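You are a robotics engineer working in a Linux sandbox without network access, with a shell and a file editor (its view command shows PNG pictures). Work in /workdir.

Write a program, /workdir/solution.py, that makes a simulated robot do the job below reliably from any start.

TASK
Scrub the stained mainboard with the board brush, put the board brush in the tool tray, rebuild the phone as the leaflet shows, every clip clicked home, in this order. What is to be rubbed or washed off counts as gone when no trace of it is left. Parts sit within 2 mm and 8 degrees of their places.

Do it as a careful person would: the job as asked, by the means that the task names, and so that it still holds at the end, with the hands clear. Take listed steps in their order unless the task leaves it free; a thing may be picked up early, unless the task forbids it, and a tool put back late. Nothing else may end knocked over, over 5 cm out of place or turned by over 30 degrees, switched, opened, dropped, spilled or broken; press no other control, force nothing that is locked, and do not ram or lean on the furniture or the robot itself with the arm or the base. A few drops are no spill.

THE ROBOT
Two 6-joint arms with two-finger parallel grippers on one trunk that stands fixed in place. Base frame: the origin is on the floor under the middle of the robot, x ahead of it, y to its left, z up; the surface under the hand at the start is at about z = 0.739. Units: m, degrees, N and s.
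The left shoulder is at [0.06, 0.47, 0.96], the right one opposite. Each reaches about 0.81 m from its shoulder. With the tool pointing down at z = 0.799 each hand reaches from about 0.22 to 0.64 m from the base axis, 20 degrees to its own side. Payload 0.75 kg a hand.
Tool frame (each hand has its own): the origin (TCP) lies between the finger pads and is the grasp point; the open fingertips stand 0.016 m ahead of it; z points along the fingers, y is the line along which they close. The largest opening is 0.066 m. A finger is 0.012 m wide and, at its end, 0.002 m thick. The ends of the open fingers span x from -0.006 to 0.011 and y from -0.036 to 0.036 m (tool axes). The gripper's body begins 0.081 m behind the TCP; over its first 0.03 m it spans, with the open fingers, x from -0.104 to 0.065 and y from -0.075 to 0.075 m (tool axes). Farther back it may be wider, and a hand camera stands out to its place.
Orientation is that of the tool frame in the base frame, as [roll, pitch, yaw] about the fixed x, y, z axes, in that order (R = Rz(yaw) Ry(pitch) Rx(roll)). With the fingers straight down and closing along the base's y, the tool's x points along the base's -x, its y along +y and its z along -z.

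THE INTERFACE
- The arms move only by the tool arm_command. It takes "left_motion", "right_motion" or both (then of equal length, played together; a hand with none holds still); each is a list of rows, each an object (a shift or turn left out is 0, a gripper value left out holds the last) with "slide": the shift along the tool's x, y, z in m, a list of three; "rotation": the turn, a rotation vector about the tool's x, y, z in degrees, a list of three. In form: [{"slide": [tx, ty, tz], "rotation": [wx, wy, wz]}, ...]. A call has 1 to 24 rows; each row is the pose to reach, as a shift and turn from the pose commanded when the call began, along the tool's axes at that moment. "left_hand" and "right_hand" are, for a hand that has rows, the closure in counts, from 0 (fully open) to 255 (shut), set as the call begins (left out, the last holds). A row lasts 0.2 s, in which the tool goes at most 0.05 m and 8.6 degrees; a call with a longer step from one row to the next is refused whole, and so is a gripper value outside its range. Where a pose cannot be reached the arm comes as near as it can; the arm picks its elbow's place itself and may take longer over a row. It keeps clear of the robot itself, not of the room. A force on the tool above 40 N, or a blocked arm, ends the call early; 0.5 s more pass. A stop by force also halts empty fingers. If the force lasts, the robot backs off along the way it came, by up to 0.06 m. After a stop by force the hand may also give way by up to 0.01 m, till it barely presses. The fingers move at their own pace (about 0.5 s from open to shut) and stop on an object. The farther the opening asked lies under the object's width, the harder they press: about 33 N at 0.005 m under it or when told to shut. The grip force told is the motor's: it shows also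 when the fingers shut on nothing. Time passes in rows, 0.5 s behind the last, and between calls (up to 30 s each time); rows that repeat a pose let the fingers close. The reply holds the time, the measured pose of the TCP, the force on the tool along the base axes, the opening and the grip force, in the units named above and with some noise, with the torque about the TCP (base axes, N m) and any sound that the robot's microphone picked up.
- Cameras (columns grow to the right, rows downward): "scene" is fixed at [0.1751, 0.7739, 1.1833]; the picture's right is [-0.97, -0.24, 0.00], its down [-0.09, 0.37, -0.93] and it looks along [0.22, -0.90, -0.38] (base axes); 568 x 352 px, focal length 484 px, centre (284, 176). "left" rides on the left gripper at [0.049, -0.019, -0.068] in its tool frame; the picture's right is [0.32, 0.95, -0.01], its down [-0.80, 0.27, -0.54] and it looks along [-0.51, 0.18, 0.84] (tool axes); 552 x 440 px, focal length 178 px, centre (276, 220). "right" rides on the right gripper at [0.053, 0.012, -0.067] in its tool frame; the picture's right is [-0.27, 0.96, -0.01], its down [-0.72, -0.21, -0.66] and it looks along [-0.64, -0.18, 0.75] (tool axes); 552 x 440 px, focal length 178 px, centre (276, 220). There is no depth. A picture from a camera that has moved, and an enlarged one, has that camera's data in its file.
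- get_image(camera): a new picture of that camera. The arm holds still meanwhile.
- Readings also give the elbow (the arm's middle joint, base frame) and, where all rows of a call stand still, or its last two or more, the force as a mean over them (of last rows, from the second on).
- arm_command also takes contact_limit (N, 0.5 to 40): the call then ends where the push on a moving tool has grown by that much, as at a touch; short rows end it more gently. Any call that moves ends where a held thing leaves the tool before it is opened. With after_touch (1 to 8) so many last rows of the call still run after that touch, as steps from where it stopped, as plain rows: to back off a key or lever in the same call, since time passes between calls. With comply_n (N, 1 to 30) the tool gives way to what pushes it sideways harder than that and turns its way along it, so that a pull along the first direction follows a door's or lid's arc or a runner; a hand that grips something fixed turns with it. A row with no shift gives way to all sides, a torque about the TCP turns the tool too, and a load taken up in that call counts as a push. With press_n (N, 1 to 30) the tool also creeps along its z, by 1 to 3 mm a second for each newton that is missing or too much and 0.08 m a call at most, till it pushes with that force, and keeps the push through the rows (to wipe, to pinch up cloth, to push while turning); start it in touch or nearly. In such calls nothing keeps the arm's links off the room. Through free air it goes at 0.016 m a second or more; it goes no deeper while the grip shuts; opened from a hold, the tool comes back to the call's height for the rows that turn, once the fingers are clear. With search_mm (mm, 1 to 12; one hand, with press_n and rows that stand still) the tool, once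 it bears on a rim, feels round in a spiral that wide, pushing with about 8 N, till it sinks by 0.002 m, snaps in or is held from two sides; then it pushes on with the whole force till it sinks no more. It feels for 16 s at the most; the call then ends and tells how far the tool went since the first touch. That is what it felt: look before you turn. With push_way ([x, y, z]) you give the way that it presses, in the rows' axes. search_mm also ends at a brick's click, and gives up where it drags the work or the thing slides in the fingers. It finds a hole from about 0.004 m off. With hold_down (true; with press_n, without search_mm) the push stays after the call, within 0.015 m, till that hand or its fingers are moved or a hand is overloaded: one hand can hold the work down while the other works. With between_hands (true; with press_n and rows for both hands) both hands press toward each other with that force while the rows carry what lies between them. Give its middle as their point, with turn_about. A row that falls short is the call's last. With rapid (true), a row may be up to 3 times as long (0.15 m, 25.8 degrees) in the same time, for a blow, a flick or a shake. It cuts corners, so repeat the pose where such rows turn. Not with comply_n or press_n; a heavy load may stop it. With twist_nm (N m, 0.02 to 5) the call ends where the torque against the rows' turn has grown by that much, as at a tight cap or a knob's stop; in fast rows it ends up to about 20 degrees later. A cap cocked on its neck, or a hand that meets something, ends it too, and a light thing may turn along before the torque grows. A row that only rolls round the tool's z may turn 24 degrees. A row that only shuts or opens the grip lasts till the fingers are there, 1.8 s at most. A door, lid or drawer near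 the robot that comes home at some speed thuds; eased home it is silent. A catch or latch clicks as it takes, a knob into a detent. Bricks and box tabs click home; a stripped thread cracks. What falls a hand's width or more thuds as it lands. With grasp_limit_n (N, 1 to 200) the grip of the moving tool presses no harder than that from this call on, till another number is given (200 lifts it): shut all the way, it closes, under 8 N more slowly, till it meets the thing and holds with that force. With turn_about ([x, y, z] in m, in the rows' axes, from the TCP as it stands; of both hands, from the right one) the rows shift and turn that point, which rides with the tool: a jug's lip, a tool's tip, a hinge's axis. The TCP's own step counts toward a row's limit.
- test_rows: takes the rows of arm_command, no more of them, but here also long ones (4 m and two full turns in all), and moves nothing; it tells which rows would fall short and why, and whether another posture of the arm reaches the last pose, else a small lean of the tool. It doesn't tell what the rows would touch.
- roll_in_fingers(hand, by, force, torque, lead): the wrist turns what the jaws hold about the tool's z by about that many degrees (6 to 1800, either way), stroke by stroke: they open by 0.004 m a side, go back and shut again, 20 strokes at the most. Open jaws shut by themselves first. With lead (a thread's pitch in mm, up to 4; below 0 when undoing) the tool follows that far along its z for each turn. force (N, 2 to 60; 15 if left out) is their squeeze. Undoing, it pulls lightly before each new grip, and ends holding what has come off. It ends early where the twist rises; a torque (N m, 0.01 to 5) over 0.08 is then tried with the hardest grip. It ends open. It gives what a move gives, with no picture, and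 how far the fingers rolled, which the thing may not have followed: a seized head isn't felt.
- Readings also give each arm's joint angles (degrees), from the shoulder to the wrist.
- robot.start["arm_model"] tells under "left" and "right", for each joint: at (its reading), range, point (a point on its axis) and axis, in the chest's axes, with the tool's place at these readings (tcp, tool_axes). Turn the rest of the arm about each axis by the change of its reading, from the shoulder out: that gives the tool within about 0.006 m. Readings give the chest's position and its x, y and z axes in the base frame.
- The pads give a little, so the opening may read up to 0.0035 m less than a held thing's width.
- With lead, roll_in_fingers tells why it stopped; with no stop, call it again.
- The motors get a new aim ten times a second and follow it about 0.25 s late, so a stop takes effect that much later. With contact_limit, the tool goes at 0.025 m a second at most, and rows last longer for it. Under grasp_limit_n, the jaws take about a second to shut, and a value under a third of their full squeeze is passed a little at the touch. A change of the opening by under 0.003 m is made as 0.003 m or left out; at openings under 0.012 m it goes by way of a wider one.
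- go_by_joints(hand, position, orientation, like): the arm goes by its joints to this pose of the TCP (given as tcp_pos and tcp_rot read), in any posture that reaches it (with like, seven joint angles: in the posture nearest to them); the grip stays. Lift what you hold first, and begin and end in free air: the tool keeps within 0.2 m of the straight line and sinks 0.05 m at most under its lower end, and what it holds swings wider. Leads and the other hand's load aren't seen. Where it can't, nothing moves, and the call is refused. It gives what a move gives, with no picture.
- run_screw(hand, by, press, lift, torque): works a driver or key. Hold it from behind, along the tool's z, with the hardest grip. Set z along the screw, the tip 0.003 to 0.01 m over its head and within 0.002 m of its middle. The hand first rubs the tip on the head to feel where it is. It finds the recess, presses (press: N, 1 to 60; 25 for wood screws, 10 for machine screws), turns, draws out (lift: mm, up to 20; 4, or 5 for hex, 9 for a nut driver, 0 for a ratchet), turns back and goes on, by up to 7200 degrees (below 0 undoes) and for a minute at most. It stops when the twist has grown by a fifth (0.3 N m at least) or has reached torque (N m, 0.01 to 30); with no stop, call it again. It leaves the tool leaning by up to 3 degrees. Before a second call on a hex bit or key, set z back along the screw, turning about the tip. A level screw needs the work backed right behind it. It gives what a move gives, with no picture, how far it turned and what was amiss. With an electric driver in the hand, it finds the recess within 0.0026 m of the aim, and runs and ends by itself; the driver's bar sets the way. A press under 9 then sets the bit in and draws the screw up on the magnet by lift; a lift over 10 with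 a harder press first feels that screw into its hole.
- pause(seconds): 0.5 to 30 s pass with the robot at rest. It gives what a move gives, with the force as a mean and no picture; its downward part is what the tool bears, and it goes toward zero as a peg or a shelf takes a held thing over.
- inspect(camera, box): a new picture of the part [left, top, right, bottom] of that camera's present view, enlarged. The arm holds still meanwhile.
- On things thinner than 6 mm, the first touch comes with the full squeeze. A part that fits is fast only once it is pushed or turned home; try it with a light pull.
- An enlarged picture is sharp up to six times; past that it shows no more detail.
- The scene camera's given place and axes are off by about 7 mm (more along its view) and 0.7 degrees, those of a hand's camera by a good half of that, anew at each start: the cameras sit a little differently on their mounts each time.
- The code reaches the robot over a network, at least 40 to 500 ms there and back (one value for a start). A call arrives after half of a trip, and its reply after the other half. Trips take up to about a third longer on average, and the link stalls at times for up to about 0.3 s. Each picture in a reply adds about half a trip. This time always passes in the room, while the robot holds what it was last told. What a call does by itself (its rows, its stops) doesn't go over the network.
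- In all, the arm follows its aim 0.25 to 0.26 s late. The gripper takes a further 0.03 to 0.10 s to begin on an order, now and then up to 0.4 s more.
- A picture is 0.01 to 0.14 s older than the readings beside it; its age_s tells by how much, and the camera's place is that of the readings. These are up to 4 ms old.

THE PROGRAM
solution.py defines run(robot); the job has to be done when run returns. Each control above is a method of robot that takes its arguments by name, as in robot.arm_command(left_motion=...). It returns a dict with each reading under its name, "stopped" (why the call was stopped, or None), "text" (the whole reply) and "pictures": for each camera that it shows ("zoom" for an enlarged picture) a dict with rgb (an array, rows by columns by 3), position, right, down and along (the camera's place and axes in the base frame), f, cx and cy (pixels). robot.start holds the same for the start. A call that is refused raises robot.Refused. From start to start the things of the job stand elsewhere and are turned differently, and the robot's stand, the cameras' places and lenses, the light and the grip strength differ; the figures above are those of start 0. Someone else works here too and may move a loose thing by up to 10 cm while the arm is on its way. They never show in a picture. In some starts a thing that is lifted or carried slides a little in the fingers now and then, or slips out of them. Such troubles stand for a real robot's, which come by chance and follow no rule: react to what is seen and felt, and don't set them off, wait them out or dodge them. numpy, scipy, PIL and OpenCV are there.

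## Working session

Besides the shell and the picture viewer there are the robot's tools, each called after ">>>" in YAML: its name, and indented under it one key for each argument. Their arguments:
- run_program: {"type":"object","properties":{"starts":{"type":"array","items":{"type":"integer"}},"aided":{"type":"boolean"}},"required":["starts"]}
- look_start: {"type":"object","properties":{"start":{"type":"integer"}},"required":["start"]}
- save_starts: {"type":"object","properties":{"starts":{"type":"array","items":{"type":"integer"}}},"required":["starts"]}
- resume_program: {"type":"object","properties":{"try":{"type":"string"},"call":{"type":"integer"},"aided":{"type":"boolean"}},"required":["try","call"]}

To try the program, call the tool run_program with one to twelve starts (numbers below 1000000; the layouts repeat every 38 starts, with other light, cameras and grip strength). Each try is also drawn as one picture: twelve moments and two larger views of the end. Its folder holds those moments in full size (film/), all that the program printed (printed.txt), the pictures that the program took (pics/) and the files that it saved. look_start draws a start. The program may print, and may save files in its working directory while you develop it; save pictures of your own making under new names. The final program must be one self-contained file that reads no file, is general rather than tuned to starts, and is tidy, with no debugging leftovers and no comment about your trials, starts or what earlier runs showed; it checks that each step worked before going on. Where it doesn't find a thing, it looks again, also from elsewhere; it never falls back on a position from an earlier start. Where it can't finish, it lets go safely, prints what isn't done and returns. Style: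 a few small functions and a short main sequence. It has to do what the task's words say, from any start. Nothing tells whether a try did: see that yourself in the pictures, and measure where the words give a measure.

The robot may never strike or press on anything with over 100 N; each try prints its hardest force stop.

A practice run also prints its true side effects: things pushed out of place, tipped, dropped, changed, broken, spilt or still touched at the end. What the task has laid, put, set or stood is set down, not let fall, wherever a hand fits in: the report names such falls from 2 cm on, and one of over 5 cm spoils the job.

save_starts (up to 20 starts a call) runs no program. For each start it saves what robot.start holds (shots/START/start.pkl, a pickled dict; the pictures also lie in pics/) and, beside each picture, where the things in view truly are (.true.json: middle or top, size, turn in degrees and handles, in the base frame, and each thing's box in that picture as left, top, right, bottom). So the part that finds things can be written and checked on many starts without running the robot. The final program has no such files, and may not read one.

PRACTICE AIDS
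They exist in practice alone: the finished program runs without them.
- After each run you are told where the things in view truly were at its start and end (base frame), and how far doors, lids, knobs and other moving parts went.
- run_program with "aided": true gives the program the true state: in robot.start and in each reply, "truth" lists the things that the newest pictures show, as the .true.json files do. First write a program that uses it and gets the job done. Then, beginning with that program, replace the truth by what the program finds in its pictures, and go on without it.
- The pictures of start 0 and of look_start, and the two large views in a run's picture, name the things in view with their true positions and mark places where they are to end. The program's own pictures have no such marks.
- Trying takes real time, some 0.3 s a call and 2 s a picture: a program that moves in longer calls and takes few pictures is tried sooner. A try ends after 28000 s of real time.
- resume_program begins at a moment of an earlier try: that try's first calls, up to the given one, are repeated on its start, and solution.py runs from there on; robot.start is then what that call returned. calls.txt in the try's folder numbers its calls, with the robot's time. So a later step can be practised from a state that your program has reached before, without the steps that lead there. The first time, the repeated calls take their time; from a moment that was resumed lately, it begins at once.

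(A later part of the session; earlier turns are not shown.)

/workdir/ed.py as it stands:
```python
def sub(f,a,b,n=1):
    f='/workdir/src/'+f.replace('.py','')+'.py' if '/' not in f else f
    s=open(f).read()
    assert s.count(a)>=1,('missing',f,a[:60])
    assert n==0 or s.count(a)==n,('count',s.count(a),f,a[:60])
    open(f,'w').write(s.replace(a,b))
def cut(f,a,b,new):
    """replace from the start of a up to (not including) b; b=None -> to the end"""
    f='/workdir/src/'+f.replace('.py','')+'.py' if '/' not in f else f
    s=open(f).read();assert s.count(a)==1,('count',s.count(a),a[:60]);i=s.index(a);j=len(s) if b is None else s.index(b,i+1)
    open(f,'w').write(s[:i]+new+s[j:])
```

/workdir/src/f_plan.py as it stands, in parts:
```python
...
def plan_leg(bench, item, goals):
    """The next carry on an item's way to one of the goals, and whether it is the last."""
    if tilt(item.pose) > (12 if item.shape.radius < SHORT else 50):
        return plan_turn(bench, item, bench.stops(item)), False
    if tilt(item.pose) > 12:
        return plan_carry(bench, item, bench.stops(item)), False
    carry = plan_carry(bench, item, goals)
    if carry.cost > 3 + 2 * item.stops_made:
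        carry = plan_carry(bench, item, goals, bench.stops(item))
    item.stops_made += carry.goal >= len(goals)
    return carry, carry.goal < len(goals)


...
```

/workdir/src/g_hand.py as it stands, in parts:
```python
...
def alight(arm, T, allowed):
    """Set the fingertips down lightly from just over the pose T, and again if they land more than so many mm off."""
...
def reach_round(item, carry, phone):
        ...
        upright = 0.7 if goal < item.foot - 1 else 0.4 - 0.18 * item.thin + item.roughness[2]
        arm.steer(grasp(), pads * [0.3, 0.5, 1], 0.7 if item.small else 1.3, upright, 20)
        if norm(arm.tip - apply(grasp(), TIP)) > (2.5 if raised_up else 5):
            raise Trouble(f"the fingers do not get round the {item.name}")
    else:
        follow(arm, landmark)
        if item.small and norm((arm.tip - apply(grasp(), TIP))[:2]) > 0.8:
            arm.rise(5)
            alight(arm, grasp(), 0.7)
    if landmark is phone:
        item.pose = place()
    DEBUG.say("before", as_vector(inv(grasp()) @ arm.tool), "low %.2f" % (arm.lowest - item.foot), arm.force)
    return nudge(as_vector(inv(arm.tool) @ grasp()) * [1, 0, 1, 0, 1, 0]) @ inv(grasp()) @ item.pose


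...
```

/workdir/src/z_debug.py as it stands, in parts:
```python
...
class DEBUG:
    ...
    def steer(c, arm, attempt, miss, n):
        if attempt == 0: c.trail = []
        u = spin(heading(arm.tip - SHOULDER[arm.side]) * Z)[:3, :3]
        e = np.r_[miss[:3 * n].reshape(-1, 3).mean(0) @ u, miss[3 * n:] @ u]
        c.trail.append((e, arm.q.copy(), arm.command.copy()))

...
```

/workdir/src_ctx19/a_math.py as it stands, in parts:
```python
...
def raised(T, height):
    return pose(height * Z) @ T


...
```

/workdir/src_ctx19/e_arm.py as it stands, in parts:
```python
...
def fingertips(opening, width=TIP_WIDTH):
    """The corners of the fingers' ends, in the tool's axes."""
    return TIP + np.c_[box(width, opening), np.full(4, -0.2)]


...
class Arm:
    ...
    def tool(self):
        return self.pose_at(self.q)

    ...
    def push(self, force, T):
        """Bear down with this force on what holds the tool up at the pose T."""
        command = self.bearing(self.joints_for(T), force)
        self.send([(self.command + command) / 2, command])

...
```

```bash
cd /workdir; cat src/a_math.py; cat src/z_debug.py; cat names.py; cat smoke.py
```

```text
from collections import namedtuple
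from contextlib import suppress
from itertools import product
from operator import itemgetter

import cv2
import numpy as np
from numpy.linalg import inv, norm
from scipy import fft
from scipy.ndimage import gaussian_filter1d, percentile_filter
from scipy.spatial.transform import Rotation

# ---------------------------------------------------------------- geometry
# Lengths are in mm, angles in degrees, poses are 4 x 4 matrices.

X, Y, Z = np.eye(3)
first = itemgetter(0)


def pose(shift=(0, 0, 0), turn=(0, 0, 0)):
    """The pose with this origin and this rotation vector."""
    T = np.eye(4)
    T[:3, :3] = cv2.Rodrigues(np.radians(np.array(turn, float)))[0]
    T[:3, 3] = shift
    return T


def spin(turn):
    return pose(turn=turn)


def nudge(x):
    return pose(x[:3], x[3:6])


def as_vector(T):
    """Origin and rotation vector of a pose; the inverse of nudge."""
    R = T[:3, :3]
    w = np.array([R[2, 1] - R[1, 2], R[0, 2] - R[2, 0], R[1, 0] - R[0, 1]]) / 2
    if np.trace(R) < 0:
        return np.r_[T[:3, 3], Rotation.from_matrix(R).as_rotvec(degrees=True)]
    angle = np.arctan2(norm(w), (np.trace(R) - 1) / 2)
    return np.concatenate([T[:3, 3], np.degrees(w / np.sinc(angle / np.pi))])


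def apply(T, points):
    return np.asarray(points) @ T[:3, :3].T + T[:3, 3]


def unit(v):
    return v / np.maximum(norm(v, axis=-1, keepdims=True), 1e-9)


def heading(v):
    return np.degrees(np.arctan2(v[1], v[0]))


def wrap(angle, period=360):
    return (angle + period / 2) % period - period / 2


def tilt(T):
    return np.degrees(np.arccos(np.clip(T[2, 2], -1, 1)))


def level(T):
    """The same pose with its z upright."""
    return pose(T[:3, 3], heading(T[:, 0]) * Z)


def raised(T, height):
    return pose(height * Z) @ T


def between(A, B, t):
    """The pose at the fraction t of the straight way from A to B."""
    return A @ nudge(t * as_vector(inv(A) @ B))


def adjoint(T):
    """Turns a small motion in the axes of T into the same motion in the outer axes."""
    A = np.zeros((6, 6))
    A[:3, :3] = A[3:, 3:] = T[:3, :3]
    A[:3, 3:] = np.radians(np.cross(T[:3, 3], T[:3, :3].T).T)
    return A


# -------------------------------------------------------------- kinematics

SHOULDER = {"left": np.array([60., 470, 960]), "right": np.array([60., -470, 960])}
MIRROR = {"left": np.array([-1, 1, 1, -1, 1, -1]), "right": np.ones(6)}
AXES = np.array([Z, Y, Y, X, Y, X])
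HAND_LENGTH, CROOK = 199.75, 59.55
LINKS = [pose(), pose([CROOK, 0, 300], -90 * Y), pose(300 * X), pose(), pose(), pose(HAND_LENGTH * X, 90 * Y)]


def chain(side, q):
    """The frames of the six joints and of the tool."""
    frames = [pose(SHOULDER[side])]
    for angle, axis, link in zip(q * MIRROR[side], AXES, LINKS):
        frames.append(frames[-1] @ spin(angle * axis) @ link)
    return frames


def forward(side, q):
    return chain(side, q)[-1]


def jacobian(side, q):
    """The tool's motion, in its own axes, for one degree of each joint."""
    frames = np.array(chain(side, q))
    frames = inv(frames[-1]) @ frames[:-1]
    axes = np.einsum("jab,jb->ja", frames[:, :3, :3], AXES * MIRROR[side][:, None])
    return np.c_[np.radians(np.cross(frames[:, :3, 3], axes)), axes].T


def inverse(side, T):
    """The joint angles for a tool pose, or for many, with the elbow up and the wrist bent down."""
    upper, crook = np.hypot(300, CROOK), np.arctan2(CROOK, 300)
    x, y, z = np.moveaxis(T[..., :3, 3] - HAND_LENGTH * T[..., :3, 2] - SHOULDER[side], -1, 0)
    span, waist = np.sqrt(x * x + y * y + z * z), np.arctan2(y, x)
    lift = np.arccos(z / span) - np.arccos(np.minimum(1, (span ** 2 + CROOK ** 2) / (2 * upper * span))) - crook
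    elbow = np.arccos(np.clip((span ** 2 - upper ** 2 - 300 ** 2) / (600 * upper), -1, 1)) + crook
    x, y, z = np.moveaxis(T[..., :3, :3], (-2, -1), (0, 1))
    x, y = x * np.cos(waist) + y * np.sin(waist), y * np.cos(waist) - x * np.sin(waist)
    x, z = x * np.sin(lift + elbow) + z * np.cos(lift + elbow), z * np.sin(lift + elbow) - x * np.cos(lift + elbow)
    bends = np.arctan2(y[2], -z[2]), np.arccos(np.clip(x[2], -1, 1)), np.arctan2(x[1], -x[0])
    return np.degrees(np.stack([waist, lift, elbow, *bends], -1)) * MIRROR[side]


import pickle, time, re, os
np.set_printoptions(precision=2, suppress=True, linewidth=200)


def draw_fit(view, shape, T, T0=None, size=300, label=''):
    P = shape.edges(inv(T)[:3, 3])[0]
    C = apply(T, P); P = P[view.clear(C)]; C = apply(T, P)
    best = None
    for f, c, im in view.pictures:
        u = C[:, :2] / C[:, 2:] * f + c
        ok = ((u > 0) & (u < im.shape[1::-1])).all(1)
        if best is None or ok.sum() * f > best[0]: best = (ok.sum() * f, f, c, im, u[ok])
    _, f, c, im, u = best
    lo, hi = (u.min(0), u.max(0)) if len(u) else (np.zeros(2), np.array(im.shape[1::-1]))
    w = min(max((hi - lo).max() * 1.15 + 40, 60), 552); k = size / w; o = (lo + hi) / 2 - w / 2
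    out = cv2.warpAffine(np.uint8(255 * ((im[..., ::-1] - 12).clip(0, 255) / 255) ** .75), np.c_[np.eye(2) * k, -o * k], (size, size), flags=cv2.INTER_CUBIC)
    for TT, col, st in ((T0, (0, 0, 255), 4), (T, (0, 255, 0), 1)):
        if TT is None: continue
        C = apply(TT, P[::st])
        for x, y in np.round((C[:, :2] / C[:, 2:] * f + c - o) * k).astype(int):
            if 0 <= x < size and 0 <= y < size: out[y, x] = col
    cv2.putText(out, label, (2, 11), 0, .38, (0, 0, 0), 3); cv2.putText(out, label, (2, 11), 0, .38, (0, 255, 255), 1)
    return out


class DEBUG:
    n = 0; npic = 0; calls = 0; log = None; txt = None

    @classmethod
    def keep(c, *a):
        if c.log is None or c.log.tell() > 3.5e7: c.log = open('log%05d.pkl' % c.npic, 'wb')
        pickle.dump(a, c.log); c.log.flush()

    @classmethod
    def say(c, *a):
        if c.txt is None: c.txt = open('log.txt', 'w')
        print('[%d %ds]' % (c.calls, getattr(c, 'time', 0)), *a, file=c.txt, flush=True)

    @classmethod
    def trouble(c, t):
        import traceback
        c.say('TROUBLE', t if isinstance(t, Trouble) else traceback.format_exc()[-700:])

    @classmethod
    def picture(c, arm, p):
        c.npic += 1
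        arm.view.ids = getattr(arm.view, 'ids', []) + [c.npic]
        c.keep('pic', c.npic, p['f'], p['cx'], p['cy'], cv2.imencode('.jpg', p['rgb'][..., ::-1], [cv2.IMWRITE_JPEG_QUALITY, 95])[1], arm.side, arm.q, arm.eye, arm.mount, arm.opening, arm.belief.table, arm.belief.state[arm.slot])

    @classmethod
    def fit(c, arm, view, thing, T, S, move, quality, surprise):
        c.n += 1
        c.say('  fit', c.n, 'pic', c.npic, arm.side[0], thing.name, 'held' if thing.hand else '', 'q %.2f s %.1f' % (quality, surprise), move, 'sd', np.sqrt(np.diag(S)))
        im = draw_fit(view, thing.shape, T @ nudge(move), T, label='%d %s q%.2f s%.1f' % (c.n, thing.name, quality, surprise))
        c.keep('fit', c.n, thing.name, view.ids, view.screens, T, S, move, quality, surprise, cv2.imencode('.png', im)[1], arm.side, arm.q, bool(thing.hand))

    @classmethod
    def guess(c, thing, likeness, qualities, T):
        c.guesses = getattr(c, 'guesses', [])[-20:] + [(round(float(likeness), 2), np.array(qualities), round(tilt(T)), T[:3, 3])]

    @classmethod
    def scan(c, scan, arm):
        c.keep('scan', c.calls, arm.view.ids, arm.view.screens, arm.eye, scan.plane, scan.half)

    @classmethod
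    def room(c, image, room):
        im = np.uint8((image[..., ::-1] - 12).clip(0, 255)); im[room <= 0, 1] //= 2; im[room > 25, 0] = 255
        cv2.imwrite('room%d.png' % c.calls, im.transpose(1, 0, 2)[::-1, ::-1])

    @classmethod
    def watch(c, w, after):
        t = c.truth.get(w.item.name)
        c.keep('watch', c.calls, w.item.name, [(v.ids, v.screens, e) for v, e in (w.before, after)], w.ends, w.origin, t)

    @classmethod
    def changes(c, then, now, change, merit, peaks):
        im = [np.uint8((np.exp(a[..., ::-1]) - 12).clip(0, 255)) for a in (then, now)] + [np.uint8(np.dstack([(change * 500).clip(0, 255)] * 3))]
        order = peaks[np.argsort(-merit[tuple(peaks.T)])][:5]
        for k, (y, x) in enumerate(order): cv2.putText(im[2], '%d %.2f' % (k, merit[y, x]), (int(x) + 8, int(y)), 0, .45, (0, 255, 255))
        cv2.imwrite('change%d.png' % c.calls, np.hstack(im)); c.say('CHANGES', merit[tuple(order.T)] * 100)

    @classmethod
    def tpose(c, n):
        t = c.truth[n]; return pose(np.r_[t['centre'][:2], t['foot_top_z'][0]] * 1000, t['yaw'] * Z)

    @classmethod
    def rel(c, n):
        if n not in c.truth: return ()
        return np.round(as_vector(inv(c.tpose('phone frame')) @ c.tpose(n))[[0, 1, 2, 5]], 1), 'tilt', c.truth[n]['tilt']

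    @classmethod
    def inspected(c, bench, item, point, height, found):
        c.n += 1; t = c.truth.get(item.name); score, T, roll, sights = found; item.shape = item.sides[roll]
        c.say('INSPECT', c.n, item.name + (' roll %d' % roll if roll else ''), 'h%d' % height, 'score %.2f' % score, 'like', len(sights), np.round(T[:3, 3] - bench.belief.table * Z, 1), 'off %.0f' % norm((T[:3, 3] - point)[:2]), 'tilt %.0f yaw %.0f' % (tilt(T), heading(T[:, 0])),
              *(('true', np.round(np.array(t['centre'][:2]) * 1000), t['tilt'], t['yaw']) if t else ()))
        im = [draw_fit(v, item.shape, inv(e) @ T, None, 150, '%d %s %.2f' % (c.n, item.name[:12], score)) for v, e in sights]
        im += [0 * im[0]] * (4 - len(im)); im = np.vstack([np.hstack(im[:2]), np.hstack(im[2:])])
        c.keep('fit', c.n, item.name, [v.ids for v, e in sights], [v.screens for v, e in sights], [e for v, e in sights], point, T, score, 0, cv2.imencode('.png', im)[1], bench.arm.side, bench.arm.q, 'inspect', t, c.truth.get('phone frame'), bench.phone.pose, bench.belief.table)

    @classmethod
    def misfit(c, arm, part, seat, sights, quality, T, colour=0):
        c.n += 1
        c.say('MISFIT', c.n, part.name, 'q %.2f c %.2f' % (quality, colour), np.round(as_vector(inv(pose(seat[:3, 3])) @ T @ inv(seat) @ pose(seat[:3, 3])), 1), *c.rel(part.name))
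        im = [draw_fit(v, part.shape, inv(e) @ T, inv(e) @ seat, 150, '%d %s %.2f' % (c.n, part.name[:12], quality)) for v, e in sights]
        im = np.vstack([np.hstack(im[:2]), np.hstack([im[2], 0 * im[2]])])
        c.keep('fit', c.n, part.name, [v.ids for v, e in sights], [v.screens for v, e in sights], [e for v, e in sights], seat, T, quality, 0, cv2.imencode('.png', im)[1], arm.side, arm.q, 'misfit')

    @classmethod
    def move(c, arm):
        r = arm.reply
        c.keep('move', c.calls, arm.side, arm.command, arm.q, arm.force, arm.tool, r['time_s'], r[arm.side + '_moment'], arm.opening, arm.squeeze); c.time = r['time_s']
        extra = [l for l in r['text'].split('\n') if not re.match(r'(time_s|left_|right_|chest|stops so far|left joints allow|right joints allow)', l) and l.strip()]
        if r['stopped'] or extra: c.say('  TEXT', extra)

    @classmethod
    def steer(c, arm, attempt, miss, n):
        if attempt == 0: c.trail = []
        u = spin(heading(arm.tip - SHOULDER[arm.side]) * Z)[:3, :3]
        e = np.r_[miss[:3 * n].reshape(-1, 3).mean(0) @ u, miss[3 * n:] @ u]
        c.trail.append((e, arm.q.copy(), arm.command.copy()))

    @classmethod
    def steered(c, arm):
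        c.keep('steer', c.calls, c.trail)
        c.say('  steer', len(c.trail) - 1, 'from', c.trail[0][0], 'to', c.trail[-1][0], 'q', np.round(arm.q))

    @classmethod
    def wrap(c, robot):
        class W:
            start = robot.start; Refused = robot.Refused
            def __getattr__(s, name):
                def f(**k):
                    if time.time() - c.t0 > getattr(c, 'cap', 5700): raise KeyError('TIME CAP')
                    r = getattr(robot, name)(**k); c.calls += 1
                    if 'truth' in r: c.truth.update({t['name']: t for t in r['truth']})
                    return r
                return f
        c.t0 = time.time()
        c.truth = {t['name']: t for t in robot.start.get('truth', [])}
        return W()

    @classmethod
    def checkpoint(c, state, label):
        def enc(o, seen):
            if type(o).__name__ == 'W': return ('robot',)
            if isinstance(o, Shape): return ('shape', o.prisms)
            if isinstance(o, View): return ('view', [(f, m, np.float16(i)) for f, m, i in o.pictures if f > 5000 and label[0] == "0"])
            if isinstance(o, (list, tuple)): return ('list' if isinstance(o, list) else 'tuple', [enc(x, seen) for x in o])
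            if isinstance(o, dict): return ('dict', [(enc(k, seen), enc(x, seen)) for k, x in o.items() if k not in ('pictures', 'truth')])
            if type(o).__name__ in globals() and hasattr(o, '__dict__'):
                if id(o) in seen: return ('ref', id(o))
                seen.add(id(o)); return ('obj', id(o), type(o).__name__, enc(o.__dict__, seen))
            return ('val', o)
        pickle.dump((enc(state, set()), c.calls, c.n, c.npic, c.truth), open('ck%d.pkl' % c.calls, 'wb'))
        c.say('CHECKPOINT', label)

    @classmethod
    def restore(c, robot, path):
        objs = {}
        def dec(e):
            k = e[0]
            if k == 'robot': return robot
            if k == 'shape': return Shape(e[1])
            if k == 'view':
                v = View(); v.pictures = [(f, m, np.float32(i)) for f, m, i in (e[1] if len(e) > 1 else [])]; return v
            if k in ('list', 'tuple'): return (list if k == 'list' else tuple)([dec(x) for x in e[1]])
            if k == 'dict': return {dec(a): dec(b) for a, b in e[1]}
            if k == 'ref': return objs[e[1]]
            if k == 'obj':
                o = objs[e[1]] = object.__new__(globals()[e[2]]); o.__dict__.update(dec(e[3])); return o
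            return e[1]
        e, c.calls, c.n, c.npic, c.truth = pickle.load(open(path, 'rb'))
        return dec(e)
import dis,builtins,types,solution as S
def walk(c):
    for i in dis.get_instructions(c):
        if i.opname in('LOAD_GLOBAL',) and not hasattr(S,i.argval) and not hasattr(builtins,i.argval): print('undefined',c.co_name,i.argval)
    for k in c.co_consts:
        if isinstance(k,types.CodeType): walk(k)
walk(compile(open('solution.py').read(),'s','exec'))
"""run the steps on a kinematic fake robot, to catch crashes"""
import solution as S
from off import *
import traceback,time,os
run=sys.argv[1];b=ck(run,1);truth=dict(DEBUG.truth);os.chdir('/tmp')
rng=np.random.default_rng(0);img=np.uint8(rng.uniform(100,140,(440,552,3)))
state={'w':10}
class Fake:
    class Refused(Exception): pass
    def __getattr__(s,name):
        def f(**k):
            side=k.get('hand') or k.get('camera') or ('left' if 'left_motion' in k else 'right' if 'right_motion' in k else b.arm.side)
            A=[a for a in b.arms if a.side==side][0];q=A.q;op=A.opening
            if name=='arm_command':
                m=k[side+'_motion'][-1];c=inverse(side,forward(side,A.command)@pose(np.array(m['slide'])*1000,m['rotation']))
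                d=c-A.lead(q);band=A.friction*A.dead_band(q);q=c-(A.lead(c)-c)-np.clip(d,-band,band)
                if side+'_hand' in k: op=max(66*(1-k[side+'_hand']/255),state['w']-.7 if 'grasp_limit_n' in k else 0)
            if name=='go_by_joints': c=np.delete(k['like'],2);q=c-(A.lead(c)-c)
            T=forward(side,q);E=T@A.given_mount
            p=dict(rgb=img,f=178.,cx=276.,cy=220.,position=E[:3,3]/1000,right=E[:3,0],down=E[:3,1],along=E[:3,2])
            r={'text':'','stopped':None,'time_s':1,'pictures':{side:p,'zoom':p}}
            for n,v in (('joint angles',np.insert(q,2,0)),('tcp_pos',T[:3,3]/1000),('tcp_rot',Rotation.from_matrix(T[:3,:3]).as_euler('xyz',degrees=True)),('contact_force',[0,0,0]),('moment',[0,0,0]),('opening',op/1000),('finger_force',0)): r[side+'_'+n]=v
            return r
        return f
b.post_yaw=truth["stained mainboard"]["yaw"];new=phone_parts();b.parts=new;b.brush.chunky=False
for a in b.arms: a.robot=Fake()
def obs(self,arm,view,thing,least=0,hints=0): thing.seen=self.expect(arm,thing)[0];return .8
S.Belief.observe=obs;S.Arm.hints=lambda *a,**k:[None]
def loc(self,item):
    self.belief.put(item,level(item.pose) if item.pose is not None else true_pose(b,truth,item.name),np.ones(6));item.clutter=lambda P:0
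S.Bench.locate=loc
op=S.pick
def pk(item,carry,ph): state['w']=carry.width;return op(item,carry,ph)
S.pick=pk
S.triangulate=lambda shape,sights,T,*a:(.8,T)
opr=S.press
def pr(arm,l): opr(arm,l);arm.clicks+=1
S.press=pr
for name,f,p in steps(b)[1:]:
    if f is stow or len(sys.argv)>2 and not any(w in name for w in sys.argv[2:]) or p.name not in truth: continue
    t=time.time()
    try: f(b,p);print(name,'ok %.0fs'%(time.time()-t))
    except Trouble as e: print(name,e,'%.0fs'%(time.time()-t));recover(b)
    except Exception: print(name,traceback.format_exc()[-800:])
```

```bash
cd /workdir; cat src/c_vision.py
```

```text
# ------------------------------------------------------------------ seeing

SHORT = 25      # the radius up to which a thing can come to rest on its edge


def camera_pose(picture):
    T = pose(np.array(picture["position"]) * 1000)
    T[:3, :3] = Rotation.from_matrix(np.stack([picture[axis] for axis in ("right", "down", "along")], 1)).as_matrix()
    return T


class View:
    """Pictures that one camera took without moving. Points are in the camera's axes."""

    def __init__(self):
        self.pictures, self.screens = [], []

    def add(self, picture):
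        image = cv2.GaussianBlur(np.float32(picture["rgb"]), (0, 0), 0.7) + 12
        self.pictures.append((picture["f"], np.array([picture["cx"], picture["cy"]]) - 0.5, image))
        self.pictures.sort(key=lambda p: -p[0])

    def screen_off(self, bodies, keep=False):
        """Leave out what lies behind these convex bodies."""
        self.screens = self.screens if keep else []
        for corners in bodies:
            corners = np.c_[corners[:, :2], corners[:, 2].clip(3)]
            hull = corners[cv2.convexHull(np.float32(corners[:, :2] / corners[:, 2:]), returnPoints=False)[:, 0]]
            self.screens.append(unit(np.cross(np.roll(hull, -1, 0), hull)))

    def flattened(self, plane, half, cell):
        """A view with just a square of a plane in it, as an eye far over it would see that; and this eye's pose."""
        image, shown = top_view(self, plane, half, cell)
        view, far = View(), 1e4
        view.pictures = [(far / cell, np.full(2, (len(image) - 1) / 2), np.where(shown[..., None], image, np.nan)[::-1].copy())]
        return view, plane @ pose(far * Z, 180 * X)

    def clear(self, points, margin=0.5):
        free = points[:, 2] > 10
        for normals in self.screens:
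            free &= (points @ normals.T).max(1) > margin
        return free

    def sample(self, points):
        """The colours at rows of points, each row from the sharpest picture that holds it, and its focal length."""
        rays = points[..., :2] / np.maximum(points[..., 2:], 1)
        colours, focal = np.full(points.shape, 12, np.float32), np.zeros(len(points))
        for f, centre, image in self.pictures:
            pixels = np.float32(rays * f + centre)
            inside = (focal == 0) & ((pixels > 1) & (pixels < np.array(image.shape[1::-1]) - 2)).all((1, 2))
            if inside.any():
                colours[inside], focal[inside] = cv2.remap(image, pixels[inside], None, cv2.INTER_LINEAR), f
        return colours, focal


class Edges:
    """How well the pictures show each edge point of a shape, at steps across the edge."""

    def __init__(self, view, edges, T, reach, step):
        points, ways, change = (part[view.clear(apply(T, edges[0]))] for part in edges)
        seen, along = apply(T, points), ways @ T[:3, :3].T
        across = unit(np.cross(seen, along))
        self.step, self.offsets = step, step * np.arange(-round(reach / step), round(reach / step) + 1)
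        line = seen[:, None] + across[:, None] * self.offsets[:, None]
        colours, focal = view.sample(np.concatenate([line + s * along[:, None] for s in (-.3, 0, .3)], 1))
        ok = focal > 0
        colours = colours[ok].reshape(-1, 3, len(self.offsets), 3).mean(1)
        slope = 3 * gaussian_filter1d(colours, 1.2, axis=1, order=1, mode="nearest")
        self.pixel = seen[ok, 2] / focal[ok]
        contrast = slope / colours * np.maximum(1, self.pixel / step)[:, None, None]
        expected = np.nan_to_num(change[ok])[:, None]
        fitting = np.where(norm(expected, axis=2) > 0.5, (1.5 * (unit(contrast) * unit(expected)).sum(2) + .3).clip(0, 1), 1)
        power = (contrast ** 2).sum(2)
        self.score, self.strength = fitting * power / (power + 0.2 ** 2), fitting * norm(slope, axis=2)
        self.weight = np.where(norm(change[ok], axis=1) < 0.3, 0.3, 1)
        self.points, across = points[ok], across[ok] @ T[:3, :3]
        self.slopes = np.c_[across, np.radians(np.cross(self.points, across))]

    def nearest(self, spread):
        """The offset of the likeliest edge at each point, and its score."""
        m, rows = self.strength, np.arange(len(self.strength))
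        peak = np.pad((m[:, 1:-1] > m[:, :-2]) & (m[:, 1:-1] >= m[:, 2:]), ((0, 0), (1, 1)))
        merit = peak * self.score * np.sqrt(m) * np.exp(-0.5 * (self.offsets / spread) ** 2)
        k = merit.argmax(1).clip(1, len(self.offsets) - 2)
        a, b, c = m[rows, k - 1], m[rows, k], m[rows, k + 1]
        return (self.offsets[k] + self.step * (0.5 * (a - c) / (a - 2 * b + c - 1e-9)).clip(-1, 1),
                (peak * self.score)[rows, k])

    def best_move(self, covariance):
        """A random search, within the prior, for the small motion that puts most points on edges."""
        random, root = np.random.default_rng(0), np.linalg.cholesky(covariance)
        some = np.arange(0, len(self.score), len(self.score) // 300 + 1)
        slopes = self.slopes[some] @ root / self.step
        typical = np.sqrt((slopes ** 2).sum(1).mean())
        best = np.zeros((1, 6))
        for spread in (1.3, 0.6, 0.3, 0.15):
            score = gaussian_filter1d(self.score[some], max(0.5, typical * spread / 5), axis=1) * self.weight[some, None]
            tries = np.r_[best, best[np.arange(1200) % len(best)] + spread * random.normal(size=(1200, 6))]
            k = (tries @ slopes.T + len(self.offsets) / 2).astype(int).clip(0, len(self.offsets) - 1)
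            merit = score[np.arange(len(some)), k].mean(1) - 0.002 * (tries ** 2).sum(1)
            best = tries[np.argsort(-merit)[:12]]
        return root @ best[0]


def refine(view, shape, T, prior, move, search, due):
    """Improve the motion from T to a shape in a view, first searching within a covariance.

    Gives the share of the edges found, of no fewer than are due, the motion, its information matrix
    and a narrower covariance to search.
    """
    start = T @ nudge(move)
    visible = shape.edges(inv(start)[:3, 3])
    edges = Edges(view, visible, start, 1, 1)
    if len(edges.pixel) < 12:
        return 0.0, move, np.zeros((6, 6)), None
    fine = max(0.12, np.percentile(edges.pixel, 25))
    spread = edges.slopes.T @ edges.slopes / len(edges.slopes)
    doubt = np.sqrt(np.trace(spread @ search))
    edges = Edges(view, visible, start, 3.5 * doubt + 3 * fine, max(fine, doubt / 12))
    if len(edges.pixel):
        move = as_vector(nudge(move) @ nudge(edges.best_move(search)))
    for reach in (max(6 * fine, doubt / 2), 5 * fine, 4 * fine, 3.5 * fine):
        edges = Edges(view, visible, T @ nudge(move), reach + fine, max(0.7 * fine, reach / 10))
        offset, score = edges.nearest(reach / 1.5)
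        noise = np.hypot(0.07, 0.3 * edges.pixel) * np.sqrt(5 / shape.step)
        step = np.zeros(6)
        for _ in range(4):
            found = score / (1 + ((offset - edges.slopes @ step) / (reach / 2)) ** 2) ** 2
            weighted = edges.slopes.T * (found * edges.weight / noise ** 2)
            step = np.linalg.solve(weighted @ edges.slopes + prior, weighted @ offset - prior @ move)
        move = as_vector(nudge(move) @ nudge(step))
    narrower = inv(prior + spread / (doubt / 4.5) ** 2) if doubt > 0.6 else None
    return found @ edges.weight / max(edges.weight.sum(), due, 10), move, weighted @ edges.slopes, narrower


def fit(view, shape, T, covariance, hint=None):
    """Match a shape near the pose T, or near a hinted pose that tells its bearing and turn."""
    prior, search, best = inv(covariance), covariance, (-1, np.zeros(6))
    if hint is not None:
        ray, told = unit(inv(T)[:3, :3] @ hint[:3, 3]), np.diag([0, 0, 0, 0, 0, 0.1])
        told[:3, :3] = (np.eye(3) - np.outer(ray, ray)) / shape.step ** 2
        search = inv(prior + told)
        best = -1, search @ told @ as_vector(inv(T) @ hint)
    due = 0
    if shape.radius < SHORT:
        edges = shape.edges(inv(T)[:3, 3])
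        due = max(0.9 * Edges(view, edges, T, 1, 1).weight.sum(), 0.3 * len(edges[0]))
    while search is not None:
        *result, search = refine(view, shape, T, prior, best[1], search, due)
        best = max(best, result, key=first)
    quality, move, information = best
    surprise = np.sqrt(move @ prior @ move)
    return quality * np.interp(surprise, [3 if due else 6, 7.5], [1, 0]), move, information


def top_view(view, plane, half, cell):
    """A square of a plane as seen from straight above, and where the pictures show it."""
    steps = np.arange(-round(half / cell), round(half / cell)) * cell
    steps = (steps[:, None] + cell * np.array([.25, .75])).ravel()
    points = np.float32(plane[:3, 3] + steps[:, None] * plane[:3, 0] + steps[:, None, None] * plane[:3, 1])
    rays = points[..., :2] / np.maximum(points[..., 2:], 1)
    image, shown = np.ones(points.shape, np.float32), np.zeros(points.shape[:2], bool)
    for f, centre, picture in view.pictures[::-1]:
        pixels = np.float32(rays * f + centre)
        layer = cv2.remap(picture, pixels, None, cv2.INTER_LINEAR, borderValue=np.nan)
        inside = np.isfinite(layer[..., 0])
        if (inside & shown).any():
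            layer *= image[inside & shown].mean(0) / layer[inside & shown].mean(0)
        image[inside], shown = layer[inside], shown | inside
    shown &= view.clear(points.reshape(-1, 3), 2).reshape(shown.shape)
    image, shown = (cv2.resize(np.float32(a), None, fx=.5, fy=.5, interpolation=cv2.INTER_AREA) for a in (image, shown))
    return image, cv2.erode(shown, np.ones((5, 5))) > 0.9


def features(image):
    """Per pixel: the direction of the edge there, and its signed steps in brightness and in two colour differences."""
    mix = np.float32([[.58, 1.4, -.8], [.58, 0, 1.6], [.58, -1.4, -.8]])
    tone = np.log(cv2.GaussianBlur(image, (0, 0), 0.6)) @ mix
    gx, gy = cv2.Sobel(tone, -1, 1, 0) / 4, cv2.Sobel(tone, -1, 0, 1) / 4
    scale = 1 / np.sqrt((gx ** 2 + gy ** 2).sum(2, keepdims=True) + 0.3 ** 2)
    gx, gy = gx * scale, gy * scale
    return np.dstack([(gx ** 2 - gy ** 2).sum(2), 2 * (gx * gy).sum(2), gx, gy])


class Survey:
    """Searches a square of a plane for shapes that lie flat in it."""

    def __init__(self, view, plane, half, cell, shade=None):
        self.plane, self.cell = plane, cell
        self.image, self.shown = top_view(view, plane, half, cell)
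        self.size = cv2.getOptimalDFTSize(len(self.image))
        ground = np.median(np.r_[self.image[self.shown], [[100] * 3]], 0)
        self.background = shade * ground if shade else min(TRAY_WHITE, 1.3 * ground.mean())
        seen = features(self.image) * self.shown[..., None]
        self.spectra = [self.spectrum(a) for a in (seen, (seen ** 2).sum(2), np.float32(self.shown))]

    @classmethod
    def near(cls, view, plane, shape, within, shade=None):
        """A survey just large enough to find a shape within so many mm of the plane's origin."""
        return cls(view, plane, shape.radius + 5 * shape.step + within, shape.step, shade)

    def spectrum(self, a):
        return fft.rfft2(a, (self.size, self.size), axes=(0, 1))

    def find(self, shape, yaws, count=1, attitude=np.eye(4)):
        """The best places of a shape, as (likeness, pose before the camera)."""
        drawing = shape.drawing(self.cell, self.background, attitude)
        n, best, turn = len(drawing), -1, 0
        span = len(self.image) - n + 1
        for yaw in yaws:
            turned = cv2.warpAffine(drawing, cv2.getRotationMatrix2D(((n - 1) / 2,) * 2, -float(yaw), 1), (n, n),
                                    borderMode=cv2.BORDER_REPLICATE)
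            model, area = features(turned[..., :3]), cv2.dilate(turned[..., 3], np.ones((7, 7)))
            power = (model ** 2).sum(2)
            products = [a * self.spectrum(b).conj() for a, b in zip(self.spectra, (model, area, power))]
            common, seen, shown = (fft.irfft2(p, (self.size, self.size))[:span, :span]
                                   for p in (products[0].sum(2), *products[1:]))
            likeness = 2 * common / (seen + np.maximum(shown, 0.7 * power.sum()))
            best, turn = np.maximum(best, likeness), np.where(likeness > best, yaw, turn)
        places = []
        for _ in range(count):
            row, column = np.unravel_index(best.argmax(), best.shape)
            x, y = (np.array([column, row]) + (1 - span) / 2) * self.cell
            T = pose([x, y, 0], turn[row, column] * Z) @ attitude
            places.append((best[row, column], self.plane @ T @ pose(-shape.face * Z)))
            best = np.where(np.hypot(*(np.indices(best.shape).T - [row, column]).T) < n / 4, -1, best)
        return places

    def spots(self, count):
        """Places, as poses before the camera, where something small stands out from even ground."""
        def around(image, ring):
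            return np.array([np.roll(image, np.round(shift / self.cell).astype(int), (0, 1)) for shift in ring])
        tone = np.log(self.image)
        ring = around(tone, disc(24)[::2])
        ground = np.median(ring, 0)
        inner, outer = (norm(a - ground, axis=3).clip(0, 0.6) for a in (around(tone, [*disc(3)[2::8], *disc(7)[::4]]), ring))
        rough, line = np.sort(outer, 0)[:12].mean(0), np.minimum(outer[:8], outer[8:]).max(0)
        merit = np.float32((inner.mean(0) - 2 * rough - line / 2) * around(self.shown, disc(20)[::4]).all(0))
        peaks = np.argwhere((merit == cv2.dilate(merit, np.ones((9, 9)))) & (merit > 0.08))
        peaks = peaks[np.argsort(-merit[tuple(peaks.T)])[:count]]
        return [self.plane @ pose([x, y, 0]) for y, x in (peaks + (1 - len(merit)) / 2) * self.cell]


def facing(point, eye):
    """The plane through a point that lies square to an eye's view of it."""
    ray = unit(eye[:3, 3] - point)
    return pose(point, np.degrees(np.arccos(ray[2])) * unit(np.cross(Z, ray)))


def guesses(thing, view, eye, point, within):
    """For each way that a thing may lie or lean: how like it something near the point looks, and its pose in the room."""
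    shape, lies = thing.shape, thing.lies()
    slopes = [650 / shape.radius * axis for axis in (X, -X, Y, -Y) if thing.loose and SHORT < shape.radius < 60]
    flat, square_on, *sloping = (Survey.near(view, inv(eye) @ plane, shape, within)
                                 for plane in [pose(point), facing(point, eye)] + [pose(point, slope) for slope in slopes])
    found = [(flat if tilt(attitude) % 180 == 0 else square_on).find(shape, yaws, 1, attitude)[0] for attitude, yaws in lies]
    return [(likeness, eye @ T) for likeness, T in found + [survey.find(shape, lies[0][1])[0] for survey in sloping]]


def resemblance(shape, sights, T):
    """How like a shape at the pose T some sights look. A bare underside may outshine the ground."""
    likeness = []
    for view, eye in sights:
        plane = facing(apply(T, shape.face * Z), eye)
        surveys = [Survey.near(view, inv(eye) @ plane, shape, 1.5, shade) for shade in (None, 0.6)[:1 + (tilt(T) > 120)]]
        likeness.append(max(survey.find(shape, [0], 1, spin(as_vector(inv(plane) @ T)[3:]))[0][0] for survey in surveys))
    return np.mean(likeness)


def size_noise(T, share):
    """The covariance of a pose before the camera that comes of misjudging a thing's size by this share."""
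    ray = np.r_[share * inv(T)[:3, 3], 0, 0, 0]
    return np.outer(ray, ray)


def triangulate(shape, sights, T, depth, doubt):
    """Fit a shape near the pose T in several sights. Gives the share of its edges found, and its pose."""
    ray = np.r_[depth * unit((inv(T) @ sights[0][1])[:3, 3]), 0, 0, 0]
    P, qualities = np.diag(doubt) ** 2, []
    for view, eye in 2 * sights:
        P = P + (0.4 if len(sights) < 4 else 0.7) ** 2 * np.eye(6) + np.outer(ray, ray) * (len(qualities) < 2)
        S = P + size_noise(inv(eye) @ T, 0.016) + 0.3 ** 2 * np.eye(6)
        quality, move, information = fit(view, shape, inv(eye) @ T, S)
        T, P = T @ nudge(P @ np.linalg.solve(S, move)), P - P @ information @ inv(np.eye(6) + S @ information) @ P
        qualities.append(quality)
    return np.prod(qualities[len(sights):]) ** (1 / len(sights)), T


def off_colour(shape, sights, T):
    """How far the colours that some sights show on a shape at the pose T are from its own."""
    points, misses = np.concatenate(np.linspace(shape.hull, shape.hull.mean(0), 5)[1:]), [[0]]
    for view, eye in sights:
        seen = apply(inv(eye) @ T, points)
        labels, sides, _ = shape.cast((inv(T) @ eye)[:3, 3], points)
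        colours, focal = view.sample(seen[:, None])
        own = shape.colours[labels]
        miss, vivid = np.log(colours[:, 0]) - own, np.ptp(own, axis=1)
        light, hue = abs(miss.mean(1) + 0.3 * sides) - 0.7 - vivid / 2, np.ptp(miss, axis=1) - 0.3 - vivid / 2
        misses.append(np.nan_to_num(np.maximum(light, hue).clip(0, 0.5))[(labels > 0) & (focal > 0) & view.clear(seen)])
    return np.median(np.concatenate(misses))


def recognise(thing, sights, point, within, unlikely):
    """A score for the pose near the point that explains pairs of sights best, and that pose.

    A sight is a view and its eye; the function unlikely tells what else speaks against a pose.
    """
    def judge(likeness, order, T, depth):
        quality, T = triangulate(shape, order, T, depth, np.r_[.7, .7, .7, [10, 10, 6] / (1 + thing.roughness[3:])])
        DEBUG.guess(thing, likeness, quality, T)
        if shape.radius < SHORT:
            edge_on = np.mean([max(0, 1 - 2 * abs(unit((inv(T) @ eye)[:3, 3])[2])) for _, eye in sights])
            likeness = (0.7 * resemblance(shape, sights, T) + 0.3 * quality - thing.small * off_colour(shape, sights, T)
                        - 0.5 * thing.thin * edge_on + 0.1 * (tilt(T) < 20))
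        return likeness + quality - unlikely(apply(T, shape.hull)), T

    def evidence(result):
        score, T = result
        shown, usual = (len(shape.edges(eye)[0]) for eye in ((inv(T) @ sights[0][1])[:3, 3], np.array([20, 30, 150])))
        return score - 0.3 * max(0, 1 - shown / usual)

    shape, found = thing.shape, []
    for k in range(0, len(sights), 2):
        eyes = np.array([eye[:3, 3] for _, eye in sights[k:k + 2]])
        for pair in zip(*(guesses(thing, *sight, point, within) for sight in sights[k:k + 2])):
            rays = [apply(T, shape.face * Z) for _, T in pair] - eyes
            stretch, gap = np.linalg.lstsq(rays.T * [1, -1], eyes[1] - eyes[0], rcond=None)[:2]
            cross = gap.sum() < 2.5 ** 2 and abs(stretch - 1).max() < 0.25
            found += [(likeness, [sights[i ^ (k + n)] for i in range(len(sights))], pose(cross * (stretch[n] - 1) * rays[n]) @ T,
                       3.5 if cross else 8) for n, (likeness, T) in enumerate(pair)]
    found.sort(key=lambda guess: (round(tilt(guess[2])) % 180 > 0, -guess[0]))
    best = max((judge(*guess) for guess in found[:1 + 4 * len(sights)]), key=evidence)
    turns = [yaw * Z for yaw in range(0, 90, 15) if thing.fold == 4]
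    turns += [12 * way * axis for axis in (X, Y) for way in (-1, 1) if shape.radius < SHORT and 15 < tilt(best[1]) < 165]
    for turn in turns:
        best = max(best, judge(0, sights, best[1] @ spin(turn), 2), key=first)
    return best


def changes(before, after, plane, half, radius):
    """Points of a square of a plane at which two sights of it differ by something of this radius, the plainest first."""
    (then, shown_then), (now, shown) = (top_view(view, inv(eye) @ plane, half, 1) for view, eye in (before, after))
    then, now, near = np.log(then), np.log(now), np.ones((3, 3))
    now -= np.median((now - then)[shown & shown_then], 0)
    change = np.max([np.maximum(a - cv2.dilate(b, near), cv2.erode(b, near) - a) for a, b in ((now, then), (then, now))], (0, 3))
    merit = cv2.GaussianBlur((change.clip(0.08, 0.4) - 0.08) * (shown & shown_then), (0, 0), radius / 2.5)
    peaks = np.argwhere((merit == cv2.dilate(merit, np.ones(2 * [int(2 * radius)]))) & (merit > 0.01))
    DEBUG.changes(then, now, change, merit, peaks)
    return [apply(plane, [x, y, 0]) for y, x in peaks[np.argsort(-merit[tuple(peaks.T)])] + (1 - len(merit)) / 2]


class Clutter:
    """Where two sights show edges around a thing, which the fingers had better keep away from."""
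    CELL = 0.8

    def __init__(self, thing, sights):
        plane, maps = pose([*thing.middle[:2], thing.foot + 6]), []
        for view, eye in sights:
            view.screen_off([apply(inv(eye) @ thing.pose, thing.shape.hull)], keep=True)
            image, shown = top_view(view, inv(eye) @ plane, thing.shape.radius + 28, self.CELL)
            maps.append((features(image)[..., 2:] ** 2).sum(2) ** 2 * shown)
        self.frame, self.map = inv(plane) @ thing.pose, cv2.GaussianBlur(np.mean(maps, 0), (0, 0), 2)

    def __call__(self, points):
        cells = (apply(self.frame, points) / self.CELL + len(self.map) / 2).astype(int).clip(0, len(self.map) - 1)
        return self.map[cells[:, 1], cells[:, 0]].mean()


class Thing:
    """Something whose pose is tracked: in the room, or in the tool's axes while a hand holds it.

    fold tells in how many turns about its z it looks the same, roughness how far off its shape can make it seem,
    loose whether it may lie on another face, seen where it last was before a camera,
    and landmark whether it is known well enough to tell of the arms' errors.
    """
    roughness, loose, seen, landmark = np.zeros(6), False, None, True

    def __init__(self, name, shape, fold=1):
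        self.name, self.shape, self.fold, self.pose, self.hand, self.slot = name, shape, fold, None, None, None

    @property
    def place(self):
        return self.hand.tool @ self.pose if self.hand else self.pose

    @property
    def middle(self):
        return apply(self.place, self.shape.face * Z)

    @property
    def foot(self):
        return apply(self.place, self.shape.hull)[:, 2].min()

    def lies(self, coarse=1):
        """Attitudes and turns to search it in: upright; if it is loose, upside down; if also short, all between."""
        step, size = coarse * np.clip(130 / self.shape.radius, 3, 15), self.shape.radius if self.loose else np.inf
        return ([(spin(lean * X), np.arange(0, 360 / self.fold, step)) for lean in (0, 180)[:1 + (size < 50)]]
                + [(spin(lean * X) @ spin(side * Z), np.arange(0, 360, step)) for lean in (28, 55, 90, 125, 152)
                   for side in np.arange(0, 360 / self.fold, 45 if self.fold == 4 else 90) if size < SHORT])


class Belief:
    """A Kalman filter over the arms' errors, the height of the table and the poses of things."""
    # per arm: six joint offsets, three bends under weight, a shift of the shoulder and the camera's seat
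    ARM_DOUBT = np.array([.7, 1.5, 2, 2.5, 2.5, 2, .7, 1.2, .4, 2, 2, 2, 2.7, 2.7, 5.5, .35, .35, .35])
    ARM_DRIFT = np.array([0, 0, 0, .04, .04, .04, 0, 0, 0, .25, .25, .25, 0, 0, 0, 0, 0, 0])
    READING = np.diag([.1, .1, .1, .04, .04, .04]) ** 2

    def __init__(self, table):
        self.state, self.covariance, self.things = np.array([table], float), np.array([[12.0 ** 2]]), []

    @property
    def table(self):
        return self.state[0]

    def reserve(self, count):
        self.state, self.covariance = np.pad(self.state, (0, count)), np.pad(self.covariance, (0, count))
        return np.arange(len(self.state))[-count:]

    def loosen(self, slot, doubt):
        """Add doubt to some of the state: to each of its entries, or along the columns of a matrix."""
        root = np.diag(doubt) if np.ndim(doubt) == 1 else doubt
        self.covariance[np.ix_(slot, slot)] += root @ root.T

    def put(self, thing, T, doubt, hand=None):
        """Start a thing afresh. The doubt of a landmark's height counts from the table."""
        if thing.slot is None:
            thing.slot = self.reserve(6)
            self.things.append(thing)
        thing.pose, thing.hand, P = T, hand, self.covariance
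        P[thing.slot], P[:, thing.slot] = 0, 0
        if thing.landmark and hand is None:
            P[thing.slot[:3]] = np.outer(T[2, :3], P[0])
            P[:, thing.slot[:3]] = np.outer(P[:, 0], T[2, :3])
        self.loosen(thing.slot, doubt)

    def expect(self, arm, thing):
        """The thing's pose before the arm's camera, how that depends on the state, and its covariance."""
        T = inv(arm.mount if thing.hand is arm else arm.eye) @ thing.pose
        H = np.zeros((6, len(self.state)))
        H[:, thing.slot], H[:, arm.slot[12:]] = np.eye(6), -adjoint(inv(T))
        noise = 1e-2 * self.READING
        if thing.hand is not arm:
            from_tool = adjoint(inv(arm.mount @ T))
            H[:, arm.slot[:12]] = -from_tool @ arm.sensitivity()
            noise = from_tool @ self.READING @ from_tool.T
        H[:, arm.slot] *= thing.landmark
        noise = noise + np.diag(thing.roughness) ** 2 + size_noise(T, 0.001 + 0.28 / thing.shape.radius)
        return T, H, H @ self.covariance @ H.T + noise

    def observe(self, arm, view, thing, least=0.35, hints=(None,)):
        """Match a thing in a view and learn from it if it is there. Gives the share of its edges found, or 0."""
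        T, H, S = self.expect(arm, thing)
        quality, move, information = max((fit(view, thing.shape, T, S, hint) for hint in hints), key=first)
        DEBUG.fit(arm, view, thing, T, S, move, quality, np.sqrt(move @ inv(S) @ move))
        if quality < least:
            return 0
        thing.seen = T @ nudge(move)
        self.update(H, S, move, information)
        return quality

    def feel(self, thing, higher):
        """Learn from a touch of the fingertips that a thing lies so much higher than it was thought to."""
        H, height = np.zeros((1, len(self.state))), thing.pose[2, 3] + higher
        H[0, thing.slot[:3]] = thing.pose[2, :3]
        self.update(H, H @ self.covariance @ H.T + 0.25 ** 2, [higher], np.array([[1e4]]))
        thing.pose[2, 3] = height

    def update(self, H, S, move, information):
        PH = self.covariance @ H.T
        change, gain = PH @ np.linalg.solve(S, move), PH @ information @ inv(np.eye(len(S)) + S @ information) @ PH.T
        self.covariance -= gain
        self.covariance = (self.covariance + self.covariance.T) / 2 + np.diag(0.02 * change) ** 2
        self.state += change
        for thing in self.things:
            thing.pose = thing.pose @ nudge(change[thing.slot])
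```

```bash
cd /workdir; cp -r src src_ctx20; cat > e53.py <<'EOF'
from ed import *
sub('f_plan', "    item.stops_made += carry.goal >= len(goals)\n", "    item.stops_made += carry.arm is None or carry.goal >= len(goals)\n")
sub('g_hand', """            alight(arm, grasp(), 0.7)
""", """            alight(arm, grasp(), 0.7)
        elif item.thin and abs(arm.tool[2, 1] - grasp()[2, 1]) * carry.width > 0.15:
            arm.steer(raised(grasp(), 1.2), fingertips(13 * carry.width, 0), 2, 0.8, 12)
            arm.push(3, arm.tool)
""")
EOF
python3 e53.py; cat t101.py; timeout 100 python3 t101.py | tail -50
```

```text
import re,glob,sys
import numpy as np
num=lambda s:np.array(s.split(),float)
R=[]
for f in sorted(glob.glob('runs/04[3-9]_*/log.txt')+glob.glob('runs/05*/log.txt')):
    L=[l for l in open(f).read().splitlines()];z=None
    for i,l in enumerate(L):
        if 'INSPECT' in l and 'shield' in l: z=num(re.findall(r'\[([^\[\]]*)\]',l)[1])[2];tl=int(l.split('tilt')[1].split()[0])
        if '] plan' in l: pl=l
        if '] before' in l: bf=l
        if 'SHUT board shield' in l and z<6 and tl<5:
            for m in L[i+1:]:
                if 'TROUBLE' in m or 'MISFIT' in m or 'INSPECT' in m: break
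            b=num(re.findall(r'\[([^\[\]]*)\]',bf)[1]);a=num(re.findall(r'\[([^\[\]]*)\]',pl)[1])
            bank=b[3]*np.cos(np.radians(a[1]))-b[5]*np.sin(np.radians(a[1]))
            R.append((abs(bank),'%s:%s lean %.0f w %s y %.1f bank %.2f low %s %s'%(f[5:8],f.split('start')[1][:-8],a[1],l.split()[-1],b[1],bank,bf.split('low')[1].split()[0],'DROP +%d'%(int(m[1:].split()[0])-int(l[1:].split()[0])) if 'TROUBLE' in m else '')))
for r in sorted(R): print(r[1])
043:167 lean 10 w 42.8 y 0.2 bank 0.00 low 0.02 
043:168 lean 30 w 42.8 y 0.3 bank -0.00 low 0.07 DROP +13
043:164 lean 45 w 32.4 y -0.9 bank 0.01 low -0.07 
043:154 lean 5 w 32.4 y -2.0 bank 0.03 low 0.31 
043:160 lean -10 w 32.4 y -1.6 bank -0.04 low 0.16 
043:180 lean -25 w 32.4 y -2.6 bank -0.04 low 0.04 
046:269 lean 0 w 32.4 y 0.2 bank 0.05 low -1.95 
043:167 lean 20 w 32.4 y -0.1 bank -0.06 low 0.15 
044:219 lean 35 w 42.8 y 1.6 bank -0.07 low -0.06 DROP +20
048:416 lean 30 w 32.4 y 0.8 bank -0.10 low 0.04 
048:384 lean 25 w 32.4 y -0.6 bank 0.10 low 0.09 
046:270 lean 25 w 32.4 y 0.1 bank -0.11 low 0.05 DROP +9
044:193 lean 35 w 32.4 y -0.7 bank 0.11 low -0.04 
043:158 lean 5 w 32.4 y 0.5 bank -0.15 low -0.69 
048:383 lean 35 w 32.4 y 0.7 bank -0.15 low 0.10 
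046:269 lean 35 w 32.4 y 0.8 bank -0.16 low 0.36 DROP +6
046:278 lean 45 w 32.4 y 2.7 bank -0.16 low 0.06 
043:181 lean 35 w 42.8 y -1.0 bank 0.16 low -0.06 DROP +18
047:316 lean 45 w 32.4 y -0.3 bank -0.17 low 0.30 
043:154 lean 0 w 32.4 y 0.5 bank -0.17 low -0.06 DROP +3
046:295 lean 35 w 42.8 y 2.1 bank -0.18 low -0.13 
046:281 lean -20 w 32.4 y -0.4 bank -0.18 low 0.05 
048:410 lean 5 w 32.4 y 0.9 bank 0.19 low 0.06 
043:168 lean 20 w 32.4 y -0.0 bank 0.19 low 0.02 DROP +2
047:333 lean 35 w 42.8 y -0.9 bank 0.22 low 0.08 DROP +18
043:168 lean -20 w 32.4 y -0.5 bank -0.23 low 0.02 DROP +6
043:158 lean 5 w 32.4 y -0.9 bank -0.23 low 0.08 
047:337 lean 15 w 32.4 y -0.8 bank -0.24 low 0.20 
046:283 lean 20 w 32.4 y -1.1 bank 0.32 low 0.11 
047:325 lean -35 w 32.4 y 0.5 bank 0.32 low 0.13 
043:167 lean -20 w 32.4 y -1.4 bank 0.34 low -0.13 DROP +5
048:413 lean 15 w 32.4 y 2.2 bank -0.36 low 0.12 
044:198 lean 15 w 32.4 y 1.7 bank -0.37 low 0.12 
048:395 lean 20 w 32.4 y -0.7 bank 0.38 low 0.18 
043:167 lean 20 w 32.4 y 0.7 bank -0.41 low 0.02 DROP +5
047:333 lean 5 w 32.4 y 0.1 bank -0.45 low 0.10 
048:416 lean -25 w 32.4 y -0.6 bank -0.46 low 0.22 DROP +2
047:308 lean 25 w 32.4 y -0.2 bank 0.52 low -0.00 
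048:416 lean 5 w 32.4 y -2.4 bank 0.52 low 0.29 DROP +2
043:154 lean -15 w 32.4 y -2.6 bank 0.55 low 0.13 DROP +2
048:416 lean 5 w 32.4 y -1.9 bank 0.58 low 0.21 DROP +2
046:281 lean -20 w 32.4 y 0.8 bank -0.59 low -0.02 DROP +5
048:416 lean -5 w 32.4 y 1.7 bank -0.61 low 0.20 DROP +2
046:278 lean 45 w 32.4 y 0.6 bank 0.62 low -0.16 DROP +27
046:278 lean 45 w 32.4 y 2.8 bank -0.68 low 0.25 DROP +14
043:160 lean 15 w 32.4 y 0.3 bank -0.71 low 0.31 DROP +2
048:416 lean 5 w 32.4 y 1.6 bank -0.72 low 0.37 DROP +2
048:395 lean -20 w 32.4 y 1.6 bank -0.96 low 0.20 DROP +2
047:337 lean -15 w 32.4 y 2.5 bank -1.46 low 0.09 DROP +0
```

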